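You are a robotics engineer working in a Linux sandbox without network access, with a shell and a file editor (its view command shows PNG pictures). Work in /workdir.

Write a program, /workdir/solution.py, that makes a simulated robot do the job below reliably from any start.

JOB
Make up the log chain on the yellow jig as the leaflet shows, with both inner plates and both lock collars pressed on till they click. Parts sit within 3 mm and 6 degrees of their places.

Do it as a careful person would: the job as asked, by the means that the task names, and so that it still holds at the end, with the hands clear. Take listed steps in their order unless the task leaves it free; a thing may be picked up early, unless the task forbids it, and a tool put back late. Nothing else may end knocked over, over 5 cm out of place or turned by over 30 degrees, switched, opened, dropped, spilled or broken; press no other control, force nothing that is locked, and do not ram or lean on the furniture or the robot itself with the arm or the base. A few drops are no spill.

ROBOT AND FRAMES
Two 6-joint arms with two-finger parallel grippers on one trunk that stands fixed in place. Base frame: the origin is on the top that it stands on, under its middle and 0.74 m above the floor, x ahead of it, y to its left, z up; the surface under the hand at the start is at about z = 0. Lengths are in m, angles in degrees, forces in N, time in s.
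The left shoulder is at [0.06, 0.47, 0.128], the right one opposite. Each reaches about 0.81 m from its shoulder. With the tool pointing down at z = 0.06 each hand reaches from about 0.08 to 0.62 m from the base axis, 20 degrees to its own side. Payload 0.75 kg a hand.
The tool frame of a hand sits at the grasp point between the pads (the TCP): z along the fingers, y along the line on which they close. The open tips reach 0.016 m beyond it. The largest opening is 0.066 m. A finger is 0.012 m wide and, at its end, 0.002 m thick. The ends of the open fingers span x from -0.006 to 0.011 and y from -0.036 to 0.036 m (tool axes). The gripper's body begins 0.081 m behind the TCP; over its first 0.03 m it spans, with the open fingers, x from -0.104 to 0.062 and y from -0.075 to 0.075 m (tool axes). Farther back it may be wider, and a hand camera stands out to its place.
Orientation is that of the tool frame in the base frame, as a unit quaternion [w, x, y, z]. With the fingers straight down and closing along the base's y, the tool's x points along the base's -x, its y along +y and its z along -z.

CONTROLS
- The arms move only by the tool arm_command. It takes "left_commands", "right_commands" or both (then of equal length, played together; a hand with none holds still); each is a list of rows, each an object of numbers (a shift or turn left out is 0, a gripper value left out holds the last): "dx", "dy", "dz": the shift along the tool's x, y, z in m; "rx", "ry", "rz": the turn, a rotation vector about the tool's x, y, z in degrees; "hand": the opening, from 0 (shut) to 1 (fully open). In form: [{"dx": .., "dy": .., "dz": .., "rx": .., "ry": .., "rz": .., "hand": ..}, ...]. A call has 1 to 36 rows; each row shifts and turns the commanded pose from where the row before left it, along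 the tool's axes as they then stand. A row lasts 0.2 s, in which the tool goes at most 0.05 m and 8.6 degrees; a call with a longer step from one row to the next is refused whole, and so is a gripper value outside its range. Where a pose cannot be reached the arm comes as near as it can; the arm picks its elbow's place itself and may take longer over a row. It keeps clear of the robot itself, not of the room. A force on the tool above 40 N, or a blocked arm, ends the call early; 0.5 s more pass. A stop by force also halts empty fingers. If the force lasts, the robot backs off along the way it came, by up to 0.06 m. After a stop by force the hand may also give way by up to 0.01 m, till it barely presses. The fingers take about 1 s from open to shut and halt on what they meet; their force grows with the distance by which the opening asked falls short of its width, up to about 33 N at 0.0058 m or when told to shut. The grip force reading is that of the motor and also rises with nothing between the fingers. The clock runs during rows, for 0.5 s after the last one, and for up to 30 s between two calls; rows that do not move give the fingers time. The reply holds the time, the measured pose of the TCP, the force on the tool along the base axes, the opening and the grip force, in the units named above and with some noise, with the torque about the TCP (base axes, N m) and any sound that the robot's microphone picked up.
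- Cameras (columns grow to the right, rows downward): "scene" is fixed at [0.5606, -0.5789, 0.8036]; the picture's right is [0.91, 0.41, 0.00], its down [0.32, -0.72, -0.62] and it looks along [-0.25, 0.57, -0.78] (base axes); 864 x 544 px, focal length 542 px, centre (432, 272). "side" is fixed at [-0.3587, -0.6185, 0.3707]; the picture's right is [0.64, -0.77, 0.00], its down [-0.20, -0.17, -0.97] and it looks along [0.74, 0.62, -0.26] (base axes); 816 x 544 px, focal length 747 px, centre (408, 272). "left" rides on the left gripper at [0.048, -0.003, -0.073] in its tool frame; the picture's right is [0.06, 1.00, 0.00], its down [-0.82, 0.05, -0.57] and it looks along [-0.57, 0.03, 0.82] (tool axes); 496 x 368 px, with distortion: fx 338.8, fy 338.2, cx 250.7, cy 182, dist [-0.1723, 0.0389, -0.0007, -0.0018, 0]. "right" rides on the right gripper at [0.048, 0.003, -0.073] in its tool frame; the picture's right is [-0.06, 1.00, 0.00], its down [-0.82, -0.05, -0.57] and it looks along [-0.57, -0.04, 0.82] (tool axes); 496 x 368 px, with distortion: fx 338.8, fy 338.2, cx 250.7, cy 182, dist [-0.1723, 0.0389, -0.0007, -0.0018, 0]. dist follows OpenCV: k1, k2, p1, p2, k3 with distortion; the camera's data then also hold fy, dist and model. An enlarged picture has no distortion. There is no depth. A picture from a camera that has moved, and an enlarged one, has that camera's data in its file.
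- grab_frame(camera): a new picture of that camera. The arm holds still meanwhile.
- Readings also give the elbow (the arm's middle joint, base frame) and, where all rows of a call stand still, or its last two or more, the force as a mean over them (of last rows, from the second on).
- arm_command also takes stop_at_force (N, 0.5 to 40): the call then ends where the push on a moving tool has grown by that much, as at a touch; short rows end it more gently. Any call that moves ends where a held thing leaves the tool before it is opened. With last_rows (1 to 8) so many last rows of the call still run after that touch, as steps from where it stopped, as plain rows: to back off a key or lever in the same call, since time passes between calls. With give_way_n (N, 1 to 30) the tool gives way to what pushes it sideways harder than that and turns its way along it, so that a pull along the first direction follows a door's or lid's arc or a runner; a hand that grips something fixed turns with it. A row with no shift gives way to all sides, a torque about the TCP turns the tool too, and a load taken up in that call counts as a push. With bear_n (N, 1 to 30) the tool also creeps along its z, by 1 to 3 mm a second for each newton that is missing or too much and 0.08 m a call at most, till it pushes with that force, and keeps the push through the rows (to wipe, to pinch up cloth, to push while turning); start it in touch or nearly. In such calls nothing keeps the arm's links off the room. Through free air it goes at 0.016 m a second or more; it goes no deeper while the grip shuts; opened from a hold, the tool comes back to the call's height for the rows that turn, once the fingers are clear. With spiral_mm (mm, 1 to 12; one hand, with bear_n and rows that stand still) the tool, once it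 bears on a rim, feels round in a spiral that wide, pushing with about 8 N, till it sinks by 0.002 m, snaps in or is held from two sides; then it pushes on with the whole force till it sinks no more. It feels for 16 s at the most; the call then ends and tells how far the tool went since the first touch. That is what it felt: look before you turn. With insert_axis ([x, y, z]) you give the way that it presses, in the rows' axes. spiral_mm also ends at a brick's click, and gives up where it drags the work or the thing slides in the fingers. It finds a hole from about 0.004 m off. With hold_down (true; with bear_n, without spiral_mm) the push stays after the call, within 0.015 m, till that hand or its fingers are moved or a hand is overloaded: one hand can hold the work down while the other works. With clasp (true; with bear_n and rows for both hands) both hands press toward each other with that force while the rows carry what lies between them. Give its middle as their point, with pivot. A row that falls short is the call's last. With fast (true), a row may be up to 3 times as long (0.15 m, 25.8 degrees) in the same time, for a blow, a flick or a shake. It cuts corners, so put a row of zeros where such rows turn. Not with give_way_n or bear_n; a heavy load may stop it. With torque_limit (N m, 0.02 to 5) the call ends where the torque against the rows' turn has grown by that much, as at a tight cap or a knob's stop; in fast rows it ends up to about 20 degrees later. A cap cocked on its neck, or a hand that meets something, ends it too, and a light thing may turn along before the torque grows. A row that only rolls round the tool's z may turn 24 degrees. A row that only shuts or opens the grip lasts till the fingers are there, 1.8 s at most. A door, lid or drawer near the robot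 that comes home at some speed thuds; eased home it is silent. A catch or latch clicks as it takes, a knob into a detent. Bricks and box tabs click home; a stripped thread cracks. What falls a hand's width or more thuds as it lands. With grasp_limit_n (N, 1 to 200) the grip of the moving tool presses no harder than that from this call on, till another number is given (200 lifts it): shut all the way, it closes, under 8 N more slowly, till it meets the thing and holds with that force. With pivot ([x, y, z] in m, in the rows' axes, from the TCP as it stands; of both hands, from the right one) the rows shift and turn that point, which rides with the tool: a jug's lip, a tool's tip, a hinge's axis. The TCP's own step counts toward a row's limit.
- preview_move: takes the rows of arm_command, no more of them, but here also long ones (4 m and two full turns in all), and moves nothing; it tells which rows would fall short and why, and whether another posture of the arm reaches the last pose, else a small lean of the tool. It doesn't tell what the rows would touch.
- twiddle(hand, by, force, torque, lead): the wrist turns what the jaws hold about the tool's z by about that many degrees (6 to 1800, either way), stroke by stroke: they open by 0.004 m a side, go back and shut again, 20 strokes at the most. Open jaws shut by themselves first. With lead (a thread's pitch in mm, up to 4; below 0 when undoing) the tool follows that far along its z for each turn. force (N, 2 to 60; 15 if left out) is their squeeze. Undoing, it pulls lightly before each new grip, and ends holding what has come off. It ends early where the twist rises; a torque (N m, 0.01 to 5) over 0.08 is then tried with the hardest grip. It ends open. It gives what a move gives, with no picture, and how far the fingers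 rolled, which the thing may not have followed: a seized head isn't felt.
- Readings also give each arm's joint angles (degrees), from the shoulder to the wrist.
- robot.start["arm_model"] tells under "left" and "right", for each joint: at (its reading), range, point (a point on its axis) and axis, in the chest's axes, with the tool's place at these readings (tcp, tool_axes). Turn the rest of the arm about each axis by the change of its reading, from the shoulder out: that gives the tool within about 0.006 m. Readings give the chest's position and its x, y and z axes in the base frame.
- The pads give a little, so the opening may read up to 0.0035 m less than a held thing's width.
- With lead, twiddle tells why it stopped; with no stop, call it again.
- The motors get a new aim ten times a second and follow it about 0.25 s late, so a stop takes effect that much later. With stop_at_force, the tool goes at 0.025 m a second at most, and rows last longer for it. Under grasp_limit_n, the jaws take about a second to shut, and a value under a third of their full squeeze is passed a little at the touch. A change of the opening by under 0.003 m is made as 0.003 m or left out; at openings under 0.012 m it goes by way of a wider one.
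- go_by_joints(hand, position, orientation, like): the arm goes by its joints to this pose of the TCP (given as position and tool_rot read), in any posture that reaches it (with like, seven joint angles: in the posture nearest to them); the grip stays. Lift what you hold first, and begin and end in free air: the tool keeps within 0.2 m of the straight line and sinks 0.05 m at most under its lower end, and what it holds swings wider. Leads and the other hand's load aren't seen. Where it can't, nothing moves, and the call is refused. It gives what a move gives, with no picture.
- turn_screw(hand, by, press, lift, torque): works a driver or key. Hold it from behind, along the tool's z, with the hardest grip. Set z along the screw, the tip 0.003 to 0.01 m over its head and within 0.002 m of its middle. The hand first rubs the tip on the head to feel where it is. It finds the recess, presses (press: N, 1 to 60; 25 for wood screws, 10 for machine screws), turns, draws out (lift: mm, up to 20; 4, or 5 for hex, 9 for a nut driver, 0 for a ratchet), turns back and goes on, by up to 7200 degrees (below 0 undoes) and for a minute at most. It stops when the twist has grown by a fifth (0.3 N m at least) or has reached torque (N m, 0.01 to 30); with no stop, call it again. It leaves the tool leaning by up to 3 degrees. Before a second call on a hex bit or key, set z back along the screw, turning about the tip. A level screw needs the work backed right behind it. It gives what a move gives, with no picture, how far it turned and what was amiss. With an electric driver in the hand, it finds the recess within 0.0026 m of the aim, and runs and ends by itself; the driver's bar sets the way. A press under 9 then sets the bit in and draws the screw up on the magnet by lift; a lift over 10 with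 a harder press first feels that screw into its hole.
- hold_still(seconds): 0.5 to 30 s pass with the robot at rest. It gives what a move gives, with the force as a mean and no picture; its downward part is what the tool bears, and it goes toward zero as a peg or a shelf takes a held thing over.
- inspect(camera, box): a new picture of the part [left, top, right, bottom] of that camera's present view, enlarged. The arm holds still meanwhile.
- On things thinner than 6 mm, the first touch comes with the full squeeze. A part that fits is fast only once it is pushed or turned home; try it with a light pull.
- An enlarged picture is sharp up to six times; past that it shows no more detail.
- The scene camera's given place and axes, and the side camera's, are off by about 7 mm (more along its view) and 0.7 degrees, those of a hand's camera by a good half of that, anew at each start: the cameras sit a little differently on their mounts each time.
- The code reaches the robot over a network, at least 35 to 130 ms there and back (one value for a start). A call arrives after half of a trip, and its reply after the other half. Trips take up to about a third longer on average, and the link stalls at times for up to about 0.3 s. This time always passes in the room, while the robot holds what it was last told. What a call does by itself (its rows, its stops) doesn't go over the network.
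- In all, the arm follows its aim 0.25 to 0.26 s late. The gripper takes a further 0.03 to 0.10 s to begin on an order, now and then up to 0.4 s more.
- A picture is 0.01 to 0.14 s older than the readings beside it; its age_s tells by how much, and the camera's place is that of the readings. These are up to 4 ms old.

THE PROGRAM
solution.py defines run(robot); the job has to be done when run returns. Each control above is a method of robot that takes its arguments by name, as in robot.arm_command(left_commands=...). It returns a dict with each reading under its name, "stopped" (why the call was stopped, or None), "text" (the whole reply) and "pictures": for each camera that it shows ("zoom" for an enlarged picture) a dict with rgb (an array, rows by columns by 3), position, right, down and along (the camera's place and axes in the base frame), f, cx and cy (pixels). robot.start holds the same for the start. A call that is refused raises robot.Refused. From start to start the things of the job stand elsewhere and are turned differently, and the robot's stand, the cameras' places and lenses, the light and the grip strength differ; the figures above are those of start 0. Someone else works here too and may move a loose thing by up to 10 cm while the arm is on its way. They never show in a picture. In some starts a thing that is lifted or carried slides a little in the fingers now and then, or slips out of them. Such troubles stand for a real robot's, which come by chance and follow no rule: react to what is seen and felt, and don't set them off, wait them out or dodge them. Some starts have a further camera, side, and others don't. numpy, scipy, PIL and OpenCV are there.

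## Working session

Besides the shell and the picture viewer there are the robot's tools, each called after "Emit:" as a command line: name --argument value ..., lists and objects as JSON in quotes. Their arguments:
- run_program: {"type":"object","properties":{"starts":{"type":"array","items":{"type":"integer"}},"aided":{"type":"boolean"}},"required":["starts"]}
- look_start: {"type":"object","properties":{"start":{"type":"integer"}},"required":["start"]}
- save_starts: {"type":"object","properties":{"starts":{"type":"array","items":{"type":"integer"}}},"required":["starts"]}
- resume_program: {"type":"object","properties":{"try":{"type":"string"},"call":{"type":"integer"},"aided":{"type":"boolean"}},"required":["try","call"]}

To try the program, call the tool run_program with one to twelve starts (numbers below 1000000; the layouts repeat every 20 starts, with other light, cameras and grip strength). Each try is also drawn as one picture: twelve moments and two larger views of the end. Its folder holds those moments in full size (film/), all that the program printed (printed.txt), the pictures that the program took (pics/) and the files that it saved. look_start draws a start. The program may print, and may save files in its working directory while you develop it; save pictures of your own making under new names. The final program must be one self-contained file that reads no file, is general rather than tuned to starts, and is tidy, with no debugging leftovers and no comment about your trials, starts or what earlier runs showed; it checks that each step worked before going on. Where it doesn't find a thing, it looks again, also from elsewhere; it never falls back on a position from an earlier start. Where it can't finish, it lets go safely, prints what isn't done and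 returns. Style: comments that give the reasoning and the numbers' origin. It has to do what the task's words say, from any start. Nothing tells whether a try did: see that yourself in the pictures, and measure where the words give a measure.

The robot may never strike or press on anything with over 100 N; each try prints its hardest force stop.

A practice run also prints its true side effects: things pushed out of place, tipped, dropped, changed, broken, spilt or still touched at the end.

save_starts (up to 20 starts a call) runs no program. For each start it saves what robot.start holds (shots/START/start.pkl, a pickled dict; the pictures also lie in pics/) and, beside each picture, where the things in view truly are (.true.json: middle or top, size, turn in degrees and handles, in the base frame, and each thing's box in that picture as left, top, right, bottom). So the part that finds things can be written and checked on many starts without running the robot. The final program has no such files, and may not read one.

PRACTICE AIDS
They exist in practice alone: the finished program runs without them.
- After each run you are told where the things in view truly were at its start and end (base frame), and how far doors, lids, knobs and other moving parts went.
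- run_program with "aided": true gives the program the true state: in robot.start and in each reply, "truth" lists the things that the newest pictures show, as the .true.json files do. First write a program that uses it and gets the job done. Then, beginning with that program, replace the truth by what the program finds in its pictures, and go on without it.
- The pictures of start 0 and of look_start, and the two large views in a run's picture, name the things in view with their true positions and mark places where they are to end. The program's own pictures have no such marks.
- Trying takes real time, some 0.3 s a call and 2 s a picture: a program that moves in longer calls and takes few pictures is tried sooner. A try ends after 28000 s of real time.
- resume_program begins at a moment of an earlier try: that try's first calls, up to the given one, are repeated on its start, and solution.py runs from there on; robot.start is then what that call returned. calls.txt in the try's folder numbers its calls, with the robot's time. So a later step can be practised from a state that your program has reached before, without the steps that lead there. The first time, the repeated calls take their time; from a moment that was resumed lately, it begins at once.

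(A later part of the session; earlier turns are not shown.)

```bash
cd /workdir && cat src/f_find.py src/g_bench.py
```

```text
class Thing(Body):
    """A part or fixture that pictures have shown."""

    def __init__(self, kind, at):
        super().__init__(kind.shape, at)
        self.kind = kind
        self.score, self.evidence = 0.0, 0.0     # of its best picture (1 more if close), and summed over all
        self.sight = Z                           # the way to the camera that last saw it closely
        self.failed_grips, self.relays = [], 0   # the tool's poses from its middle; how often it was laid down

    @property
    def middle(self):
        return self.placed(self.kind.centre)

    @property
    def facing(self):
        """The line along which it shows the most of itself."""
        return self.pose[:3, 2] if self.kind.centre[2] < PLATE else Z

    def rating(self, view, scene):
        """From 0 to 1: how well a view bears it out, by edges and by tint."""
        support, visible = view.support(self, scene)
        return support * min(1, visible / 0.6) * min(1, self.tint_share([view], scene) / 0.5)

    def tint_share(self, views, scene):
        if not self.kind.tint:
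            return 1.0
        tinted = []
        for view in views:
            face = self.placed(self.kind.face)
            seen = view.holds(view.project(face))
            for other in [*scene, *view.blinds]:
                seen &= other is self or ~other.hides(face, view.eye)
            tinted += list(view.tinted(view.colours(face), self.kind.tint)[seen])
        return np.mean(tinted) if tinted else 0.0

    def align(self, view, scene):
        """Fit it to a view from a first guess that may be off by two steps of the search."""
        step = self.kind.step * view.f / np.linalg.norm(self.middle - view.eye)      # in pixels
        prior = sureness([4, 4, 3], [0.5, 0.5, 5]) if lean_of(self.pose) < DEG else sureness(4, 7)
        fit([view], scene, {self: prior}, [self], [reach for reach in (24, 12) if reach < 4 * step] + [7, 4, 3])

    def is_propped(self, scene):
        """Whether it touches something without passing through it, as far as pictures can tell."""
        points = self.placed(self.shape.cloud)
        return -2.5 < min(other.distance(points, 3.5) for other in scene if other is not self) < 3.5

    def ground(self, view, scene):
        """Move it along the line of sight till it touches the table, and fit it on that point."""
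        ray, up = view.eye - self.middle, self.pose[2, :3]
        self.pose = pose(-ray / ray[2] * lowest([self])) @ self.pose
        rise = np.r_[up, np.cross(min(self.shape.corners, key=up.dot), up)]
        fit([view], scene, {self: sureness(3, 5) + np.outer(rise, rise) / 0.1 ** 2}, [self], (5, 3))

    def refit(self, view, scene):
        """Fit it closely and return how credible the result is. Distance is what one picture
        tells worst, so it is set on the table or a rail if it comes to lie near that height."""
        fit([view], scene, {self: sureness(3, 5)}, [self], (6, 4, 3))
        free, credit = self.pose, view.support(self, scene)[0]
        # What leans, or lies above the table, needs something to rest on, unless it is on its side.
        credit -= 0.15 * (lean_of(free) < 75 * DEG and not self.is_propped(scene))
        height = min(RESTS[:2], key=lambda z: abs(z - free[2, 3]))
        if lean_of(free) < 15 * DEG and abs(height - free[2, 3]) < 5:
            # The top is what the picture has shown best, so that stays on its line of sight.
            top = self.kind.face.mean(axis=0)
            self.pose = levelled(free @ pose(top), height + top[2], view.eye) @ pose(-top)
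            fit([view], scene, {self: level_sureness(2, 3)}, [self], (5, 3))
            # With fewer freedoms the fit catches fewer edges by chance.
            level = view.support(self, scene)[0] + 0.06 - 0.15 * bool(height and not self.is_propped(scene))
            if level > credit:
                return level
        self.pose = free
        if lowest([self]) < 4:
            self.ground(view, scene)
        return credit

    def come_to_rest(self, view, scene):
        """Fit it closely. A flat part's tilt and height have false optima, so unless the first
        fit is good (true ones rate over 0.65) it is tried in all other stances too."""
        best, found, starts = self.refit(view, scene), self.pose, []
        if best > 0.7:
            return
        sight = (view.eye - self.middle) / (view.eye - self.middle)[2]
        for z in (-10, -5, 5, 10):
            self.pose = pose(sight * z) @ found
            if lowest([self]) > -2:
                starts.append((1, self.pose))
        for stance in self.kind.stances(True, [heading(found[:3, 0]) / DEG]):
            middle = carry(stance, self.kind.centre)
            self.pose = pose(view.eye + sight * (middle[2] - view.eye[2]) - middle) @ stance
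            if lowest([self]) < 1 or self.is_propped(scene):
                fit([view], scene, {self: sureness(3, 5)}, [self], (24, 10))
                starts.append((view.support(self, scene)[0], self.pose))
        for _, self.pose in sorted(starts, key=lambda start: -start[0])[:9]:
            if (credit := self.refit(view, scene)) > best + 0.04:
                best, found = credit, self.pose
        self.pose = found

    def find_over(self, view, scene, snags):
        """Fit it in its place, a little over it or in one of the poses in which it may
        have caught. Returns its rating."""
        place = self.pose
        best, found = 0.3, place
        caught = [(height, sureness([1, 1, 2], [3, 3, 2])) for height in (0, 5, 10, 18, 26)]
        for height, prior in [(0, level_sureness(1, 2)), *caught]:
            self.pose = lifted(place, height)
            fit([view], scene, {self: prior}, [self], (12, 6, 4))
            if (rating := self.rating(view, scene)) > best + 0.05:
                best, found = rating, self.pose
        # Farther off it needs clearly the better rating, as some of so many poses fit by chance.
        needed = max(best + 0.12, 0.45)
        for snag in [None, *snags]:
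            if best >= 0.6:
                break
            if snag is None:
                self.pose = found
                self.come_to_rest(view, scene)
            else:
                self.pose = snag
                fit([view], scene, {self: sureness(3, 5)}, [self], (24, 12, 6, 4))
            if (rating := self.rating(view, scene)) > needed:
                best, found, needed = rating, self.pose, rating
        self.pose = found
        return best


def find_yellow_bar(view, yaws):
    """Where a level bar of the jig's size covers the most yellow, or None."""
    corner, step = np.array([0, -450.0]), 3
    image, seen = view.from_above(corner, (200, 300), JIG_TOP, step)
    if not seen.any():
        return None
    yellow = np.log((image[..., :2].mean(axis=2) + 8) / (image[..., 2] + 8))
    # By this measure the jig is 0.3 to 0.5 yellower than the wood.
    yellow = (np.clip((yellow - np.median(yellow[seen]) - 0.17) / 0.1, -1, 1) * seen).astype(np.float32)
    best, found = 0.25, None
    for yaw in yaws:
        outline = carry(pose(rotation=Z * yaw), JIG.corners[:4])[:, 1::-1] / step + 50
        bar = cv2.fillConvexPoly(np.zeros((101, 101), np.float32), (outline * 16).astype(np.int32), 1, 8, 4)
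        cover = cv2.filter2D(yellow, -1, bar, borderType=cv2.BORDER_CONSTANT) / bar.sum()
        if cover.max() > best:
            best, cell = cover.max(), np.unravel_index(cover.argmax(), cover.shape)
            found = pose([*(corner + step * np.array(cell)), 0], Z * yaw)
    return found


def find_jig(view, known=None):
    """The jig's pose as this view has it, and the fit's information; None if it isn't seen.
    Its y axis points away from the robot."""
    yaws = heading(known[:3, 0]) + np.arange(-9, 10, 3) * DEG if known is not None else np.arange(-180, 0, 3) * DEG
    rough = find_yellow_bar(view, yaws)
    best, found = 0.55, None
    # A camera that isn't calibrated yet may be 5 % nearer or farther than it reads.
    for scale in (0, 0.05, -0.05) if rough is not None else ():
        jig = Body(JIG, pose((rough[:3, 3] - view.eye) * scale) @ rough)
        information = fit([view], [jig], {jig: sureness(20, 5)}, reaches=(20, 12, 6, 3))
        support, visible = view.support(jig, [])
        if support > best and visible > 0.35:
            best, found = support, (jig.pose, information)
        if best > 0.72:
            break
    return found


def find_fingers(view, starts):
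    """The same for the fingers in their own hand's camera, trying from these shifts."""
    fingers = view.blinds.pop()
    assumed, best, found = fingers.pose, 0.55, None
    for shift in starts:
        fingers.pose = assumed @ pose(shift)
        information = fit([view], [fingers], {fingers: sureness(4, 0.5)}, reaches=(12, 6, 3))
        support = view.support(fingers, [])[0]
        if support > best:
            best, found = support, (fingers.pose, information)
    fingers.pose = found[0] if found else assumed
    view.blinds.append(fingers)
    return found


def find_fixtures(kind, views, area, jig, scene):
    """The fixtures of a kind, as all the views together show them. The rails and the stand are
    screwed down square to the jig; a leaflet faces the robot, give or take 6 degrees."""
    yaws = range(84, 97, 2) if kind is LEAFLET else range(0, kind.period, 90)
    stances = [pose(rotation=Z * (heading(jig.pose[:3, 0]) + yaw * DEG)) for yaw in yaws]
    guesses = []
    for view in views:
        for at in Sweep(view, view.footprint(area, 120), kind.step, 1.6 * kind.shape.reach).candidates(kind, stances, 4, jig):
            if all(np.abs(at - guess.pose).max() > 4 for guess in guesses):
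                guesses.append(Thing(kind, at))
    for guess in guesses:
        near = [view for view in views if view.support(guess, [])[1] > 0.15]
        fit(near, [guess], {guess: level_sureness(6, 2)}, reaches=(12, 7, 4, 3))
        total, weight = 0, 0.15
        for view in near:
            # Far from the jig the views disagree by a mm or two, so each may shift it a little.
            own = Body(kind.shape, guess.pose)
            fit([view], [own], {own: level_sureness(1.5, 0.4)}, reaches=(4, 3))
            support, visible = view.support(own, scene)
            visible *= min(1, 350 / np.linalg.norm(guess.middle - view.eye)) ** 3
            total, weight = total + support * visible, weight + visible
        guess.score = total / weight * guess.tint_share(near, scene) ** 2
    found = []
    for guess in sorted(guesses, key=lambda guess: -guess.score):
        if guess.score > 0.33 and all(apart(guess.middle, other.middle) > 1.4 * kind.radius for other in found):
            found.append(guess)
    return found[:kind.count]


def find_parts(view, area, known, scene, close=False, fallen=None):
    """The parts that a view shows in an area, best first. Those known already need less
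    proof; so does the kind that has fallen, which is also looked for in more stances."""
    sweeps = {step: Sweep(view, area, step, 26 * step) for step in {kind.step for kind in PARTS}}
    guesses = {Thing(part.kind, part.pose): 0.1 for part in known}
    for kind in PARTS:
        count = kind.count + (6 if kind is fallen else 2)
        for at in sweeps[kind.step].candidates(kind, kind.stances(kind is fallen), count, scene[0]):
            guesses[Thing(kind, at)] = 0.06 * (kind is fallen)
    view.claimed[:] = 0
    for body in scene:
        # A part that lies on the chain has many edges in common with those below it.
        view.claim(body, scene + known, 1 if body.shape in (kind.shape for kind in FIXTURES) else 0.15)
    for guess in guesses:
        guess.align(view, scene)
        guess.score = guess.rating(view, scene)
    found = []
    for guess in sorted(guesses, key=lambda guess: -guess.score - guesses[guess]):
        if guess.score > 0.25:
            guess.score = guess.rating(view, scene + found)
        if close and guess.score + guesses[guess] > 0.4:
            guess.come_to_rest(view, scene + found + [part for part in known if apart(part.middle, guess.middle) > 20])
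            guess.score = guess.rating(view, scene + found)
        # True parts mostly rate 0.6 to 0.9, chance fits under 0.47.
        if guess.score + guesses[guess] > 0.5:
            found.append(guess)
            view.claim(guess, scene + found)
    return found

class Bench:
    """The arms, and what their cameras and the fixed one have shown of the table."""

    PARKED = np.array([0, -5, 100, 0, 85, 0]) * DEG      # drawn in over the arm's own side
    # The calibration's views of the jig: the wrist's roll and the tool's lean. Together
    # they swing each joint far enough to tell its offset from the others'.
    TOUR = ((-60, (0, 0)), (-100, (-16, 0)), (-140, (0, 15)), (-60, (16, 0)), (-20, (0, -15)),
            (40, (-16, 0)), (90, (16, 0)), (140, (0, -15)), (120, (0, 15)))

    def __init__(self, robot):
        self.robot = robot
        self.arms = [Arm(robot, side) for side in ("left", "right")]
        self.jig, self.fixtures = None, []
        self.loose, self.chain = [], []          # parts that lie about, and parts in their places
        self.searches, self.vain_eyes = 0, []    # how many there were; from where a close look has missed its part
        self.area = np.array([[10, -480], [600, 480]], float)    # of the table, as far as the arms reach
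        self.scene = View(robot.start["pictures"]["scene"], camera_pose(robot.start["pictures"]["scene"]))
        # Until the table has been surveyed, anything may stand on it up to 120 mm, and more far out.
        self.unknown = [block(rectangle(-100, 900, -900, 900), 120),
                        Body(Shape().solid(np.vstack([raised(rectangle(x, 900, -900, 900), z)
                                                      for x, z in ((430, 0), (620, 270))])), pose())]

    def standing(self):
        """What stays where it is."""
        return [self.jig, *self.fixtures, *self.chain]

    def parts(self, kind):
        return [part for part in self.loose if part.kind is kind]

    def missing(self, kind):
        placed = self.chain + [arm.held for arm in self.arms if arm.held]
        return kind.count - sum(part.kind is kind for part in self.loose + placed)

    def room(self, but=()):
        """Everything on the table, with the robot's own pole and feet. A wall may stand right
        beside either foot, and one stands behind the leaflets, beyond the fingers' reach."""
        feet = np.array([carry(arm.foot, arm.linkage.shoulder) for arm in self.arms])
        pole = feet.mean(axis=0) * (1, 1, 0) - X * self.arms[0].linkage.shoulder[0]
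        fixed = [block(circle(*pole[:2], 55, 10), 700), block(rectangle(730, 900, -900, 900), 700)]
        for arm, (x, y, _) in zip(self.arms, feet):
            fixed += [block(circle(x, y, 75, 10), 150), block(circle(x, y, FOOT, 10), 12),
                      block(rectangle(-200, 900, y + arm.outward * FOOT, arm.outward * 900), 700)]
        return Room([body for body in fixed + self.unknown + self.standing() + self.loose if body and body not in but])

    # ---- getting about

    def handiest(self, point):
        return min(self.arms, key=lambda arm: strain(arm, point) + apart(arm.linkage.shoulder, point) / 1000)

    def park(self, arm):
        if not arm.parked:
            arm.travel(self.PARKED, self.room(), OPENING)
            arm.parked = True

    def go(self, arm, q, gap=None):
        """Only one arm is out at a time."""
        for other in self.arms:
            if other is not arm:
                self.park(other)
        # Loose parts may have been moved, so the way leads over the tallest of them.
        arm.travel(q, self.room(), gap, max((part.shape.corners[:, 2].max() for part in self.loose), default=12) + 8)

    def visit(self, arm, point, distance, sight, cost):
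        """Go to the cheapest free place from which the arm's camera sees a point; say whether there is one."""
        room = self.room()
        stations = ((q, arm.bodies(q, OPENING)) for q, _ in sorted(arm.stations(point, distance, sight), key=lambda station: cost(*station)))
        for q in itertools.islice((q for q, bodies in stations if lowest(bodies) > 30 and room.clearance(bodies) > 15), 3):
            with contextlib.suppress(Blocked):
                self.go(arm, q, OPENING)
                return True
        return False

    def outlooks(self, arm):
        """Points that wide views are centred on to cover all that the arm reaches."""
        fan = [(450, angle) for angle in (-68, -45, -22, 2)] + [(270, angle) for angle in (0, -35, -70)]
        return [arm.linkage.shoulder * (1, 1, 0) + turn(Z * arm.outward * angle * DEG) @ X * radius for radius, angle in fan]

    def wide_view(self, arm, point, roll=0, distance=330):
        if self.visit(arm, point, distance, 32, lambda q, lean: abs(q[5] / DEG - roll) + 2 * math.hypot(*lean)):
            return arm.look()

    def scene_view(self, points=None):
        """The fixed camera's picture, enlarged to take in these points; None if they are out of its view."""
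        pixels = self.scene.project(points) if points is not None else np.array([(0, 0), self.scene.size])
        box = np.clip([pixels.min(axis=0), pixels.max(axis=0)], 0, self.scene.size)
        if (box[1] - box[0]).min() > 50:
            return photograph(self.robot, "scene", box, self.scene.pose, self.scene.table)

    def tiles(self):
        """The table in eight areas, each of which the fixed camera enlarges about twice."""
        xs, ys = np.linspace(*self.area[:, 0], 3), np.linspace(*self.area[:, 1], 5)
        return [np.array([[x0, y0], [x1, y1]]) for x0, x1 in zip(xs, xs[1:]) for y0, y1 in zip(ys, ys[1:])]

    def scan(self, tile, fallen=None):
        view = self.scene_view(np.vstack([raised(rectangle(*(tile + [[-30], [30]]).T.ravel()), z) for z in (0, 50)]))
        if view:
            self.examine(view, tile, fallen=fallen)

    # ---- the first look round

    def survey(self):
        for arm in self.arms:
            arm.regain_aim()
            arm.glide([arm.q, np.r_[arm.q[0], self.PARKED[1:5], arm.q[5] / 2], self.PARKED], OPENING)
            arm.parked = True
        aligned, views = self.locate_jig(), []
        for arm in self.arms:
            self.calibrate(arm)
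            for point in self.outlooks(arm):
                views += filter(None, [self.wide_view(arm, point)])
                aligned = aligned or self.align_scene(self.jig.pose)
            self.park(arm)
        for kind in FIXTURES:
            for fixture in find_fixtures(kind, views, self.area + [[0, -300], [0, 300]], self.jig, self.standing()):
                self.fixtures.append(fixture)
                for view in views:
                    view.claim(fixture, self.standing())
        # Another job's washers and collars lie from 480 mm to the right of the jig on.
        self.area[0, 1] = max(self.area[0, 1], self.jig.pose[1, 3] - 440)
        for tile in self.tiles():
            self.scan(tile)
        for view in views:
            self.examine(view, view.footprint(self.area))
        self.unknown = []

    def locate_jig(self):
        """The jig anchors all poses, as the fixed camera sees it or, if a parked arm
        hides it, as a hand's does. Says whether it was the fixed camera."""
        whole = self.scene_view()
        self.scene.table = whole.table_colour(self.area)
        rough = find_yellow_bar(whole, np.arange(-180, 0, 3) * DEG)
        if rough is not None and self.align_scene(rough):
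            return True
        for arm in self.arms:
            for point in self.outlooks(arm):
                if (view := self.wide_view(arm, point)) and (found := find_jig(view)):
                    self.jig = Body(JIG, levelled(found[0], 0))
                    return False
        raise Setback("the jig is not to be seen")

    def align_scene(self, rough):
        """Fit the fixed camera to the jig and say whether it sees that near this pose."""
        view = self.scene_view(carry(rough, JIG.corners[:8] * (1.3, 3, 1)))
        if not (found := view and find_jig(view)):
            return False
        seen = Body(JIG, levelled(found[0], 0, view.eye))
        fit([view], [seen], {view: sureness([7, 7, 12], 0.7), seen: level_sureness(50, 10)}, reaches=(10, 5, 3))
        self.jig = self.jig or seen
        self.scene.pose = self.jig.pose @ inverse(seen.pose) @ view.pose
        return True

    def calibrate(self, arm):
        """Learn the arm's errors from views of its fingers and of the jig."""
        point = self.jig.pose[:3, 3] + (0, 20 * arm.outward, JIG_TOP)
        for roll, wanted in self.TOUR * 2:
            jigs = sum(jig is not None for _, jig, *_ in arm.sightings)
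            if jigs == len(self.TOUR):
                break
            if not self.visit(arm, point, 260, 19, lambda q, lean: abs(q[5] / DEG - roll * arm.outward) + 2 * math.dist(lean, wanted)):
                continue
            view = arm.look(self.jig.placed(JIG.corners[:8] * (1.1, 1.5, 1)) if jigs > 1 else None)
            if arm.table is None:
                arm.table = view.table_colour(self.area)
            # At first the camera may sit 5 mm from where it is said to.
            starts = itertools.product((-5, 0, 5), (-4, 0, 4), (0,)) if jigs == len(arm.sightings) else [(0, 0, 0)]
            if found := find_fingers(view, starts):
                arm.learn(view, *found)
            view.pose, view.blinds[0].pose = arm.tool() @ arm.mount, arm.tool()
            if found := find_jig(view, self.jig.pose):
                arm.learn(view, *found, self.jig)
        if jigs < 4:
            raise Setback(f"the {arm.side} hand's camera doesn't make out the jig")

    # ---- keeping track of the loose parts

    def examine(self, view, area, target=None, fallen=None):
        """Bring the list of loose parts up to date with a view. A close one, of a target, overrules all before it."""
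        scene, close = self.standing(), target is not None
        visible = {part: view.support(part, scene + self.loose)[1] for part in self.loose}
        known = [part for part in self.loose if visible[part] > 0.3]
        found = find_parts(view, area, known, scene, close, fallen)
        if close and not any(new.kind is target.kind and apart(new.middle, target.middle) < 20 for new in found):
            found = find_parts(view, area, known, scene, close, target.kind)
        # The arms' feet are as dark as the plates, and as straight-edged.
        for new in (new for new in found if all(apart(new.middle, arm.linkage.shoulder) > FOOT + 15 for arm in self.arms)):
            twins = [part for part in visible if part.kind is new.kind and apart(part.middle, new.middle) < 20]
            part = min(twins, key=lambda part: apart(part.middle, new.middle), default=new)
            if part is new:
                self.loose.append(new)
            elif close or new.score > part.score:
                part.pose, part.score = new.pose, new.score + close
            part.evidence += new.score - 0.4 + close
            visible.pop(part, None)
        # Absence tells only in a hand's camera (in the fixed one an arm may be in the way), and not edge on.
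        for part in visible if view.blinds else ():
            if visible[part] > 0.7 and abs(unit(view.eye - part.middle) @ part.facing) > 0.5:
                part.evidence = min(part.evidence - 0.2, -1 if close else math.inf)
        self.loose = sorted((part for part in self.loose if part.evidence > 0), key=lambda part: -part.evidence)
        for kind in PARTS:
            while self.missing(kind) < 0:
                self.loose.remove(self.parts(kind)[-1])

    def close_view(self, arm, point, reach, q, facing=Z, distance=190):
        """A picture of the square round a point, taken from near the joint angles q."""
        def cost(other, lean):
            eye = (arm.tool(other) @ arm.mount)[:3, 3]
            # Seen square on, a part shows no flanks, which tell its height and tilt; edge on, it hardly shows at all.
            slant = math.acos(abs(unit(eye - point) @ facing)) / DEG
            return (np.abs(other - q).sum() / DEG + math.hypot(*lean) + 80 * (slant < 12) + 5 * max(0, slant - 45)
                    + 100 * sum(math.dist(eye, vain) < 60 for vain in self.vain_eyes))

        if not self.visit(arm, point, distance, 28, cost):
            raise Setback("there is no place to look from")
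        return arm.look(box_round(point, reach))

    def look_closely(self, part, arm=None, q=None):
        """See a part and its neighbours, if possible from near where the joint angles q would grip it."""
        arm = arm or self.handiest(part.middle)
        view = self.close_view(arm, part.middle, part.kind.radius + 40, arm.q if q is None else q, part.facing)
        for fixture in self.fixtures:
            if fixture.distance([part.middle], 80) < 80:
                fit([view], self.standing(), {fixture: level_sureness(1.5, 0.3)}, [fixture], (10, 5))
        part.score = min(part.score, 0.99)
        self.examine(view, box_round(part.middle, part.kind.radius + 40)[[0, 3], :2], part)
        if part in self.loose and part.score < 1:
            self.loose.remove(part)
        if part not in self.loose:
            self.vain_eyes.append(view.eye)
            raise Setback("it isn't where it was")
        part.sight = unit(view.eye - part.middle)

    def search(self, kind, near):
        """Look for a missing part: where it was last, then with the fixed camera, then square by square."""
        def glance(roll):
            if view := self.wide_view(self.handiest(near), near, roll, 260):
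                self.examine(view, view.footprint(self.area), fallen=kind)

        def scan(tile):
            for arm in self.arms:
                self.park(arm)
            self.scan(tile, kind)

        def peer(point):
            arm = self.handiest(point)
            with contextlib.suppress(Setback):
                view = self.close_view(arm, point, 95, arm.q, facing, 260)
                self.examine(view, np.clip(box_round(point, 85)[[0, 3], :2], *self.area), fallen=kind)

        # What leans hides its face from some sides, so each search looks from other ones.
        bearing, self.searches = 100 * self.searches, self.searches + 1
        near, facing = near * (1, 1, 0), turn(Z * bearing * DEG) @ turn(Y * 70 * DEG) @ Z
        grid = raised(list(itertools.product(*(np.arange(low + 70, high, 150) for low, high in self.area.T))), 0)
        looks = [(glance, math.remainder(bearing + roll, 360)) for roll in (0, 120, -120)]
        looks += [(scan, tile) for tile in sorted(self.tiles(), key=lambda tile: apart(tile.mean(axis=0), near))]
        looks += [(peer, point) for point in sorted(grid, key=lambda point: apart(point, near))]
        missing, refuted = self.missing(kind), []
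        for action, how in looks:
            known = self.parts(kind)
            action(how)
            # Among so many stances some fit by chance, so each find has to bear a close look.
            while suspects := [part for part in self.parts(kind) if part not in known]:
                known.append(part := suspects[0])
                if all(apart(part.middle, other.middle) > 15 or abs(part.facing @ other.facing) < 0.85 for other in refuted):
                    with contextlib.suppress(Setback):
                        self.look_closely(part)
                        continue
                refuted.append(part)
                self.loose = [other for other in self.loose if other is not part]
            if self.missing(kind) < missing:
                return
        raise Lost(f"no {kind.name} is to be seen")
```

```bash
cd /workdir && cat src/h_plan.py; cat dev/harness.py; cat dev/chaos.py
```

```text
class Slot:
    """A part's place in the chain. `seat` gives its pose from the parts below as they now lie.
    It comes straight down from the height `entry` and has to pass over a rim at each of
    `rims`, being at most `play` off; `lead` is the hole that meets its rim first, if one does.
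    At the height `floor` the fingertips land. Once there, a picture should show it no more than
    `aside` off and `aslant` tilted: about twice what pictures make of parts that are home."""

    def __init__(self, kind, seat, entry, rims, play, floor=0.0, lead=None, pressed=False, aside=2.5, aslant=6 * DEG):
        self.kind, self.seat, self.entry, self.rims = kind, seat, entry, rims
        self.play, self.floor, self.lead, self.pressed = play, floor, lead, pressed
        self.aside, self.aslant = aside, aslant
        self.unpressed, self.failed_presses = None, []     # the part while it waits for its click
        self.descents = 0                                  # how often a part has been lowered into it

    def snags(self):
        """Poses in which a part may stick on its way down: level, or hanging askew by one hole."""
        seat = self.seat()
        askew = [pose(hole, Z * swing * DEG) @ pose(rotation=-Y * np.sign(hole[0]) * 13 * DEG) @ pose(np.negative(hole))
                 for swing in (0, -9, 9, -18, 18) for hole in self.kind.holes if self.kind.period]
        for change, height in itertools.product([pose(), *askew], np.arange(self.entry - seat[2, 3], 0, -6)):
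            yield lifted(seat, height) @ change


def leaflet_steps(bench):
    """The slots of each step in turn, made once the step before is done."""
    def on(body, x, z):
        return lambda: levelled(body.pose @ pose(X * x), z)

    def between_pin_and_peg(side):
        def seat():
            pin, peg = pin_link.placed(X * side * HALF_PITCH), bench.jig.placed(X * side * 3 * HALF_PITCH)
            return levelled(pose((pin + peg) / 2, Z * heading(side * (peg - pin))), PAD_TOP)
        return seat

    pins, bushes = JIG_TOP + PIN_TOP, PAD_TOP + BUSH_TOP
    # The first two steps are done over if the chain has had to be taken apart.
    for _ in range(3):
        yield [Slot(PIN_LINK, on(bench.jig, 0, JIG_TOP), PAD_TOP, [PAD_TOP], 1.3, RIB_TOP, aslant=1.2 * DEG)]
        pin_link = bench.chain[0]
        yield [Slot(BUSH_LINK, between_pin_and_peg(side), pins, [pins, PEG_TOP], 2.0, PAD_TOP, -side * HALF_PITCH * X)
               for side in (-1, 1)]
        if bench.chain:
            break
    else:
        raise Setback("the bush links don't go on")
    bush_links = bench.chain[1:3]
    yield [Slot(ROLLER, on(link, x, PAD_TOP + PLATE), pins, [bushes], 2.4) for link in bush_links for x in ENDS]
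    yield [Slot(INNER_PLATE, on(link, 0, bushes - PLATE), pins, [bushes], 1.1, pressed=True, aside=1.5) for link in bush_links]
    yield [Slot(SHIM, on(pin_link, x, bushes), pins, [pins], 2.5, bushes) for x in ENDS]
    # The spur lies along its plate's y, and the chain's y points away from the robot.
    yield [Slot(SPUR_PLATE, on(pin_link, 0, bushes + SHIM_TOP), pins, [pins], 1.9)]
    yield [Slot(COLLAR, on(pin_link, x, bushes + SHIM_TOP + PLATE), pins, [pins], 2.5, pressed=True) for x in ENDS]


# Plans are ranked by a cost; 1 is about as bad as the tool leaning 20 degrees.
Grip = namedtuple("Grip", "cost arm part hold tool gap")
Placing = namedtuple("Placing", "cost slot spin")
Spot = namedtuple("Spot", "cost tool")
Draw = namedtuple("Draw", "cost arm tool gap shift")
RELAY = 3.5                              # the cost of laying a part down to take it anew
STEEPEST = 33 * DEG                      # beyond this lean the gripper's body nears the table
RELEASE = 7                              # mm by which the fingers open to let go
CATCH = 1.0                              # mm above its seat at which a push fit holds a part till it clicks
PRESSING_GAP = 14                        # the fingertips stand on a collar's face, on either side of its pin


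def posture_cost(arm, tool, rise):
    """What speaks against the arm holding this pose and coming down to it from so much higher."""
    if -tool[2, 2] < math.cos(STEEPEST):
        return math.inf
    low = arm.joints(tool)
    high = None if low is None else arm.joints(lifted(tool, rise))
    if high is None or abs(high[5] - low[5]) > 1:
        return math.inf
    stretch = max(0, 46 * DEG - min(low[2], high[2])) / (14 * DEG)
    return (lean_of(tool) / (20 * DEG)) ** 2 + stretch ** 2 + 0.03 * low[5] ** 2 + 0.1 * abs(low[3])


def crowding_cost(room, tool, gap, floor, heights=(0,)):
    """The fingers come within about 1 mm of where they are sent; 6 mm of room is plenty."""
    clearance = min(room.clearance(hand_at(lifted(tool, height), gap), 6, floor) for height in heights)
    return (6 - clearance) ** 2 / 8 if clearance > 0.8 else math.inf


def tried_before(tool, failures):
    """How many of these poses lie within 8 mm and 20 degrees of one."""
    return sum(np.abs(six(inverse(failed) @ tool) / np.repeat((8, 20 * DEG), 3)).max() < 1 for failed in failures)


def grip_pose(part, hold, yaw, tilt, offset, depth):
    """The tool's pose for a hold: turned and tilted against the part, shifted along its
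    side, and with the fingertips so deep under its top, as far as the table lets them."""
    rotation = turn(Z * yaw * DEG) @ DOWN @ turn(Y * tilt * DEG)
    # Tilted fingertips reach the deepest with one corner, so that is brought nearer the
    # middle. Coming more from the side than from the top, they have to reach past it.
    aim = PINCH + X * (offset - np.clip(tilt / 12, -1, 1) * (3.5 if hold.height == SHIM_TOP else 2.5))
    aim -= Z * max(0, abs(tilt) - 30) / 6
    tool = pose(rotation=rotation) @ pose(-aim)
    tool = part.pose @ hold.pose @ lifted(tool, -depth - fingertip_height(tool, hold.width))
    return lifted(tool, max(0, -fingertip_height(tool, hold.width)))


def grip_choices(kind):
    """Ways to take a part, as arguments for grip_pose with the room left at each side, and their cost."""
    for hold in kind.holds:
        thin = hold.height < 6
        # Thin parts are held best with the tips below their underside; thick ones must be able to stand free.
        depths = {hold.height + 3: 0, hold.height: 0.3} if thin else {min(12, hold.height - 3): 0}
        for yaw, tilt, offset, depth, margin in itertools.product(
                range(0, 360, 15 if hold.is_round else 180), (0, -10, 10, -20, 20, -30, 30, -45, 45, -60, 60, -73, 73),
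                (0, -4, 4) if hold.is_round else (0,), depths, (5, 2.5)):
            cost = hold.cost + min(3, (tilt / (18 if thin else 30)) ** 2) + 0.3 * abs(offset) + depths[depth] + (margin < 5)
            # Where tilted fingertips meet a thin part with their raised side, they ride up over it.
            cost += 3 * (thin and tilt * offset > 0)
            # The hand's camera would see it edge on.
            cost += 3 * (thin and tilt < -50)
            # Held at over 60 degrees, a part can only just be set down on the right side of its tipping point.
            cost += 3 * (abs(tilt) > 60)
            # A part whose weight hangs beside the line between the fingertips swings round it.
            cost += abs(hold.top @ turn(Z * yaw * DEG)[:, 0]) / 11
            yield cost, hold, (yaw, tilt, offset, depth), margin


def best_placing(arm, in_hand, hold, slots, room):
    """The best slot, and turn in it, for a part that lies so in this hand; None if there is none."""
    options = []
    for slot in slots:
        seat = slot.seat()
        for spin in slot.kind.turns():
            tool = seat @ spin @ inverse(in_hand)
            cost = posture_cost(arm, tool, slot.entry + 5 + RUN_UP - seat[2, 3])
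            if slot.lead is not None:
                # A touch far from the fingertips tips the part in them, most easily round the line between them.
                lever = carry(inverse(tool) @ seat, slot.lead) - carry(in_hand, hold.top)
                cost += math.hypot(lever[0] / 14, lever[1] / 30)
            options.append((cost, slot, spin, tool))
    best = Placing(math.inf, None, None)
    for cost, slot, spin, tool in sorted(options, key=lambda option: option[0]):
        if cost >= best.cost:
            break
        tips = fingertip_height(tool, hold.width)
        drop = max(0, slot.floor - tips)
        cost += (drop / 4) ** 2 + crowding_cost(room, lifted(tool, drop), hold.width + RELEASE, tips + drop)
        if cost < best.cost:
            best = Placing(cost, slot, spin)
    return best if best.slot else None


def best_grip(bench, arms, parts, slots, relay=RELAY, limit=20, but=()):
    """The cheapest way for one of the arms to take one of the parts, counting what it
    then costs to bring it into one of the slots; None if there is none under the limit."""
    rooms = {part: bench.room([part, *but]) for part in parts}
    pairs = [(arm, part) for arm in arms for part in parts if apart(part.middle, arm.linkage.shoulder) < 720]
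    best, onward = Grip(limit, *[None] * 5), {}
    for choice_cost, hold, how, margin in sorted(grip_choices(parts[0].kind), key=lambda choice: choice[0]):
        if choice_cost >= best.cost:
            break
        for arm, part in pairs:
            tool, gap = grip_pose(part, hold, *how), hold.width + 2 * margin
            cost = choice_cost + posture_cost(arm, tool, 20 + RUN_UP)
            cost += 2 * tried_before(pose(-part.middle) @ tool, part.failed_grips)
            if cost >= best.cost:
                continue
            in_hand = inverse(tool) @ part.pose
            key = (arm, part, hold, *in_hand[:3, 0 if part.kind.period else 2:].round(1).ravel())
            if key not in onward:
                placing = best_placing(arm, in_hand, hold, slots, rooms[part])
                onward[key] = min(placing.cost if placing else math.inf, relay + part.relays)
            cost += onward[key]
            if cost < best.cost:
                cost += crowding_cost(rooms[part], tool, gap, fingertip_height(tool, hold.width), (0, 10))
            if cost < best.cost:
                best = Grip(cost, arm, part, hold, tool, gap)
    return best if best.arm else None


def best_press(bench, slot):
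    """The arm, and its tool's pose, that best set both fingertips on the part in a slot."""
    part, room = slot.unpressed, bench.room(bench.chain)
    top = Hold(Z * part.shape.corners[:, 2].max(), PRESSING_GAP, 0)
    seated, options = Body(part.shape, slot.seat()), []
    for arm, yaw, tilt in itertools.product(bench.arms, range(0, 360, 15), (0, -10, 10, -20, 20)):
        tool = grip_pose(seated, top, yaw, tilt, 0, -CATCH)
        cost = posture_cost(arm, tool, 30 + RUN_UP) + 2 * tried_before(tool, slot.failed_presses)
        if cost < math.inf:
            options.append((cost + crowding_cost(room, tool, PRESSING_GAP, 0), arm, tool))
    cost, arm, tool = min(options, key=lambda option: option[0], default=(math.inf, None, None))
    if cost == math.inf:
        raise Setback("no hand can get at it to press")
    return arm, tool


def strain(arm, point):
    """A rough cost of working at a point: an upright tool reaches 560 mm, and the waist has its limit."""
    way = point - arm.linkage.shoulder
    return (max(0, math.hypot(*way[:2]) - 520) / 40) ** 2 + max(0, -arm.outward * heading(way) - 70 * DEG) / (3 * DEG)


def drawing_ways(bench, room, part):
    """Shifts that draw a part on to the bare table without running it into anything: the cost of
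    taking it from there, the shift, and how far the part sinks on the way."""
    touching = min(room.clearance([part]), 0) - 1
    for angle, length in itertools.product(range(0, 360, 30), (25, 50, 75)):
        shift = turn(Z * angle * DEG) @ X * length
        end = pose(shift) @ part.pose
        laid = Thing(part.kind, lifted(end, -lowest([part])) if is_toppled(part) else levelled(end, 0))
        if room.clearance([laid]) > 3 and all(room.clearance([Body(part.shape, pose(shift * share) @ part.pose)]) > touching
                                              for share in np.arange(5, length, 10) / length):
            grip = best_grip(bench, bench.arms, [laid], [], limit=12, but=[part])
            yield (grip.cost if grip else 12) + (20 - room.clearance([laid])) / 8 + length / 60, shift, part.middle[2] - laid.middle[2]


def is_toppled(part):
    return lean_of(part.pose) > 60 * DEG


def best_draw(bench, part):
    """How to set both fingertips on a part that can't be taken, and draw it to where it can."""
    room, cloud = bench.room([part]), part.placed(part.shape.cloud)
    top = cloud[cloud[:, 2] > cloud[:, 2].max() - 1] if is_toppled(part) else part.placed(part.kind.face)
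    touch = Hold(top.mean(axis=0), PRESSING_GAP if part.kind.period else 2 * part.kind.radius - 7, 0)
    tools = [grip_pose(Body(part.shape, pose()), touch, yaw, tilt, 0, 0) for yaw in range(0, 360, 15) for tilt in range(-30, 31, 10)]
    best = Draw(math.inf, *[None] * 4)
    for way_cost, shift, sinking in sorted(drawing_ways(bench, room, part), key=lambda way: way[0]):
        for arm, tool in itertools.product(bench.arms, tools):
            path = [pose((shift - Z * sinking) * share) @ tool for share in (0, 0.25, 0.5, 1)]
            cost = way_cost + max(posture_cost(arm, at, 20 + RUN_UP) for at in path[::3]) if way_cost < best.cost else math.inf
            if cost < best.cost:
                cost += max(crowding_cost(room, at, touch.width, fingertip_height(at, touch.width) + sinking) for at in path)
                best = min(best, Draw(cost, arm, tool, touch.width, shift), key=lambda draw: draw.cost)
    if not best.arm:
        raise Setback("no hand can get at it")
    return best


def laying_poses(arm, place):
    """Tool poses that lay the held part over a place, as level as the tool's lean allows, and their cost."""
    part = arm.held
    for yaw in range(0, 360, 20):
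        level = pose(rotation=Z * yaw * DEG) @ inverse(arm.in_hand)
        lean = math.acos(np.clip(-level[2, 2], -1, 1))
        for rest in {max(0, lean - most * DEG) for most in (15, 31)}:
            tool = pose(rotation=unit(np.cross(Z, level[:3, 2])) * rest) @ level
            bodies = [Body(part.shape, tool @ arm.in_hand), hand_at(tool, arm.gap)[0]]
            tool = pose(place - bodies[0].placed(part.kind.centre) * (1, 1, 0) - Z * lowest(bodies)) @ tool
            yield posture_cost(arm, tool, 40) + (rest / (20 * DEG)) ** 2, tool


def best_spot(bench, arm, slots, shun=()):
    """Where to lay the held part down so that it can be brought into one of the
    slots from there or, without slots, just out of the way of the parts to shun."""
    room, part, here = bench.room(), arm.held, arm.tool()[:3, 3]
    takers = {taker: min(strain(taker, slot.seat()[:3, 3]) for slot in slots) for taker in bench.arms} if slots else {arm: 0}
    places = [np.array([x, y, 0.0]) for x in np.arange(120, 520, 12) for y in np.arange(-300, 400, 20)]
    guesses = [strain(arm, place) + min(strain(taker, place) + takers[taker] for taker in takers) + apart(place, here) / 400
               for place in places]
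    best, tried = Spot(math.inf, None), 0
    for i in np.argsort(guesses):
        place = places[i]
        if tried >= 8 and best.tool is not None or tried > 60:
            break
        if np.linalg.norm(room.cloud[:, :2] - place[:2], axis=1).min() < 27 or any(apart(place, other.middle) < 120 for other in shun):
            continue
        for cost, tool in sorted(laying_poses(arm, place), key=lambda option: option[0]):
            laid = Thing(part.kind, levelled(tool @ arm.in_hand, 0))
            if cost < best.cost and room.clearance([laid], 11) >= 11:
                cost += crowding_cost(room, tool, arm.gap + RELEASE + 3, 0) + apart(place, here) / 400
                if cost < best.cost:
                    tried += 1
                    if slots:
                        grip = best_grip(bench, bench.arms, [laid], slots, relay=8, limit=min(12, best.cost - cost))
                        cost += grip.cost if grip else math.inf
                    best = min(best, Spot(cost, tool), key=lambda spot: spot.cost)
                    break
    if best.tool is None:
        raise Setback("there is no free spot on the table")
    return best.tool


import pickle,time,traceback
np.set_printoptions(precision=2,suppress=True,linewidth=200)
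class Log:
    def __init__(s,robot):
        s.f=open('trace.txt','w'); s.r=robot; s.log=[]; s.start=robot.start; s.last=robot.start; s.add('start',{},robot.start); s.Refused=robot.Refused; s.notes=[]; s.truth=robot.start.get('truth')
    def add(s,name,k,r):
        q=dict(r); q['pictures']={c:dict(p,rgb=cv2.imencode('.png',p['rgb'])[1]) for c,p in r.get('pictures',{}).items() if name in('start','inspect','grab_frame')}
        s.log.append((name,k,q))
        if r.get('truth'): s.truth=r['truth']
    def note(s,*a): s.notes.append((len(s.log)-1,)+a)
    def say(s,*a): print(len(s.log)-1,'%.0fs'%s.last.get('clock',0),*['%.2f'%x if isinstance(x,float) else x for x in a],file=s.f,flush=True)
    def __getattr__(s,name):
        def f(**k):
            r=getattr(s.r,name)(**k)
            s.add(name,k,r)
            if 'left_position' in r: s.last=r
            return r
        return f
    def save(s): pickle.dump(s.log,open('log.pkl','wb'));pickle.dump(s.notes,open('notes.pkl','wb'))
def after(cls,name,hook):
    f=getattr(cls,name)
    def g(*a,**k):
        r=f(*a,**k);hook(r,*a,**k);return r
    setattr(cls,name,g)
def _photo(v,t,*a):
    n=len(L.log)-1;p=L.log[n][2]['pictures']['zoom'];p['rgb']=cv2.imencode('.png',v.rgb)[1]
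    while L.log[n-1][0]=='inspect' and L.log[n-1][1]==L.log[n][1]: n-=1;L.log[n][2]['pictures']={}
after(Arm,'look',lambda v,a,*_:L.note('look',a.side,v.pose,a.tool(),a.gap))
after(Bench,'scene_view',lambda v,*_:v and L.note('scene',v.pose))
after(Bench,'calibrate',lambda r,b,a:(L.note('errors',a.side,a.errors,b.jig.pose,a.table,b.scene.table),L.say('calibrated',a.side,len(a.sightings),np.linalg.norm(a.misses(a.errors),axis=1).max())))
def before(cls,name,hook):
    f=getattr(cls,name)
    def g(*a,**k): hook(*a,**k);return f(*a,**k)
    setattr(cls,name,g)
def traced(name,hook):
    f=globals()[name]
    def g(*a,**k):
        t=time.process_time();r=f(*a,**k);hook(r,time.process_time()-t,*a,**k);return r
    globals()[name]=g
traced('photograph',_photo)
traced('best_draw',lambda r,t,b,p:L.say('draw',p.kind.name,p.middle.round(),round(lean_of(p.pose)/DEG),r.cost,r.arm.side,'lean',round(lean_of(r.tool)/DEG),r.shift,'cpu',t))
after(Arm,'wipe',lambda r,a,*x:L.say(' wiped',a.tool()[:3,3]))
import inspect as _i,os,sys
def caller(): return _i.stack(0)[3].function
SHARED={id(o):n for n,o in enumerate([JIG,*PARTS,*FIXTURES,*[k.shape for k in PARTS+FIXTURES],*[h for k in PARTS for h in k.holds]])}
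SHAREDL=[JIG,*PARTS,*FIXTURES,*[k.shape for k in PARTS+FIXTURES],*[h for k in PARTS for h in k.holds]]
class Pk(pickle.Pickler):
    def persistent_id(s,o):
        if isinstance(o,Log): return 'L'
        if id(o) in SHARED: return SHARED[id(o)]
        if isinstance(o,type) and o.__name__ in globals() and globals()[o.__name__] is o: return 'c'+o.__name__
class Up(pickle.Unpickler):
    def persistent_load(s,i): return L if i=='L' else globals()[i[1:]] if isinstance(i,str) else SHAREDL[i]
def snapshot(bench):
    for a in bench.arms: a.reply={k:v for k,v in a.reply.items() if k!='pictures'}
    bench.scene.gx=bench.scene.gy=None;bench.scene.rgb=None;bench.scene.claimed=None
    Pk(open('state_%d.pkl'%(len(L.log)-1),'wb')).dump(bench)
before(Job,'advance',lambda j,s:(snapshot(j.bench),L.say('=== advance',s[0].kind.name,len(s))))
traced('best_grip',lambda r,t,b,arms,parts,*a,**k:caller() in('best_spot','drawing_ways') or L.say('grip',*((r.cost,r.arm.side,r.part.middle.round(),'lean',round(lean_of(r.tool)/DEG),'partlean',round(lean_of(r.part.pose)/DEG),'gap',r.gap,'tips',fingertip_height(r.tool,r.hold.width),'q',(r.arm.joints(r.tool)/DEG).round()) if r else (None,)),'cpu',t))
traced('best_placing',lambda r,t,*a,**k:caller()=='best_grip' or L.say('placing',r and (round(r.cost,2),r.slot.seat()[:3,3].round())))
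traced('best_spot',lambda r,t,*a,**k:L.say('spot',r[:3,3].round(),round(lean_of(r)/DEG),'cpu',t))
after(Arm,'settle',lambda r,a,*x,**k:L.say(' settle',r))
after(Arm,'lower',lambda r,a,s,g,*x,**k:L.say(' lower short',r,'miss',a.miss(g,[PINCH]),'F',a.force))
after(Arm,'wiggle',lambda r,a,g,*x,**k:L.say(' wiggle',x[0],'at',a.tool()[:3,3]-g[:3,3],'F',a.force))
after(Arm,'set_gap',lambda r,a,g:L.say(' gap',g,'->',a.gap,a.squeeze))
after(Job,'check_hand',lambda r,j,a,v,**k:(L.say(' in hand',j.held_rating,a.in_hand[:3,3],a.in_hand[:3,2]/DEG,'gap',a.gap),L.note('held',a.held.kind.name,a.in_hand)))
after(Job,'check_chain',lambda r,j,v:(L.say(' chain',v.support(j.bench.jig,j.bench.chain)[0],np.array([v.support(p,j.bench.chain)[0] for p in j.bench.chain[-3:]]),'drift',carry(r,j.bench.jig.pose[:3,3]+Z*50)-j.bench.jig.pose[:3,3]-Z*50,turn_of(r)/DEG),L.note('chain',v.pose,[(p.kind.name,p.pose) for p in j.bench.chain])))
def _sight(r,j,a,slot,spin):
    P=carry(a.in_hand,[(x,0,0) for x in (ENDS if slot.kind.period else (0,))]);L.say(' sight off',(carry(a.tool(),P)-carry(r,P)).ravel())
after(Job,'sight',_sight)
Job.verdict=property(None,lambda j,v:L.say(' verify',v[0],v[1][:3],v[1][3:]/DEG))
after(Bench,'search',lambda r,b,k,n:L.say('found',[(p.middle.round(),round(lean_of(p.pose)/DEG),round(p.score,2)) for p in b.parts(k)]))
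def print(*a,**k):
    import builtins
    builtins.print(*a,**k)
    if 'file' not in k and 'L' in globals(): L.say('!!!',*a)
after(Bench,'examine',lambda r,b,v,area,close=None,**k:(L.note('loose',[(p.kind.name,p.pose,p.score,p.evidence) for p in b.loose]),close and L.say(' close',[(p.kind.name[:6],round(p.score-1,2),*p.middle.round(1).tolist(),round(lean_of(p.pose)/DEG)) for p in b.loose if np.all((p.middle[:2]>area[0])&(p.middle[:2]<area[1]))])))
def _add(r,s,name,k,rep):
    t=rep.get('text','')
    if any(w in t for w in('click','thud','crack','sound','hear')) or rep.get('stopped'): s.say('  ##',rep.get('stopped'),[l for l in t.split('\n') if any(w in l for w in('click','thud','crack','sound','hear'))])
after(Log,'add',_add)
traced('best_press',lambda r,t,*a:L.say('press with',r[0].side,'lean',round(lean_of(r[1])/DEG)))
after(Arm,'press',lambda r,a,g:L.say(' pressed',a.clicked,'at',a.tool()[:3,3]-g[:3,3],'F',a.force))
after(Job,'last_look',lambda r,j,g:L.say(' last look',None if r is None else r[:3,3]-g.tool[:3,3]))
_run=run
RESUME=None
def resumed(L):
    B=Up(open(RESUME,'rb')).load();J=Job(B)
    B.searches=getattr(B,"searches",0);B.vain_eyes=getattr(B,"vain_eyes",[])
    for a in B.arms: a.clicked=False;a.misfits=getattr(a,'misfits',0)
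    for p in B.loose+B.chain: p.sight=getattr(p,'sight',Z)
    try:
        for slots in leaflet_steps(B): J.fill([s for s in slots if not any(p.kind is s.kind and apart(p.pose[:3,3],s.seat()[:3,3])<10 for p in B.chain)])
    except Setback as e: print('gave up',e)
    J.withdraw()
def run(robot):
    global L
    L=Log(robot);t=time.time();c=time.process_time()
    try: (resumed if RESUME else _run)(L)
    except Exception as e: L.say(traceback.format_exc());print('CRASH',repr(e))
    L.save();print('real %.0f cpu %.0f'%(time.time()-t,time.process_time()-c))

import random
CHAOS=0.004
_cmd=Arm.command
def command(a,rows,**how):
    global RNG
    if 'RNG' not in globals(): RNG=random.Random(int(a.q[1]*1e7))
    if a.held and not a.has_dropped() and not how and 'hand' not in rows[0]:
        for k in range(len(rows)):
            if RNG.random()<CHAOS and lowest(a.bodies()[-1:])>3:
                part=[dict(r) for r in rows[:k+2]];part[k]['hand']=min(1,(a.hold.width+8)/OPENING)
                L.arm_command(**{a.side+'_commands':part});a.take(L.arm_command(**{a.side+'_commands':[{'hand':0},{}]}))
                L.say('CHAOS drop',a.held.kind.name,a.tool()[:3,3].round(),a.gap)
                a.parked=False;a.regain_aim();a.shaken=True
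                raise Setback('chaos')
    return _cmd(a,rows,**how)
Arm.command=command
```

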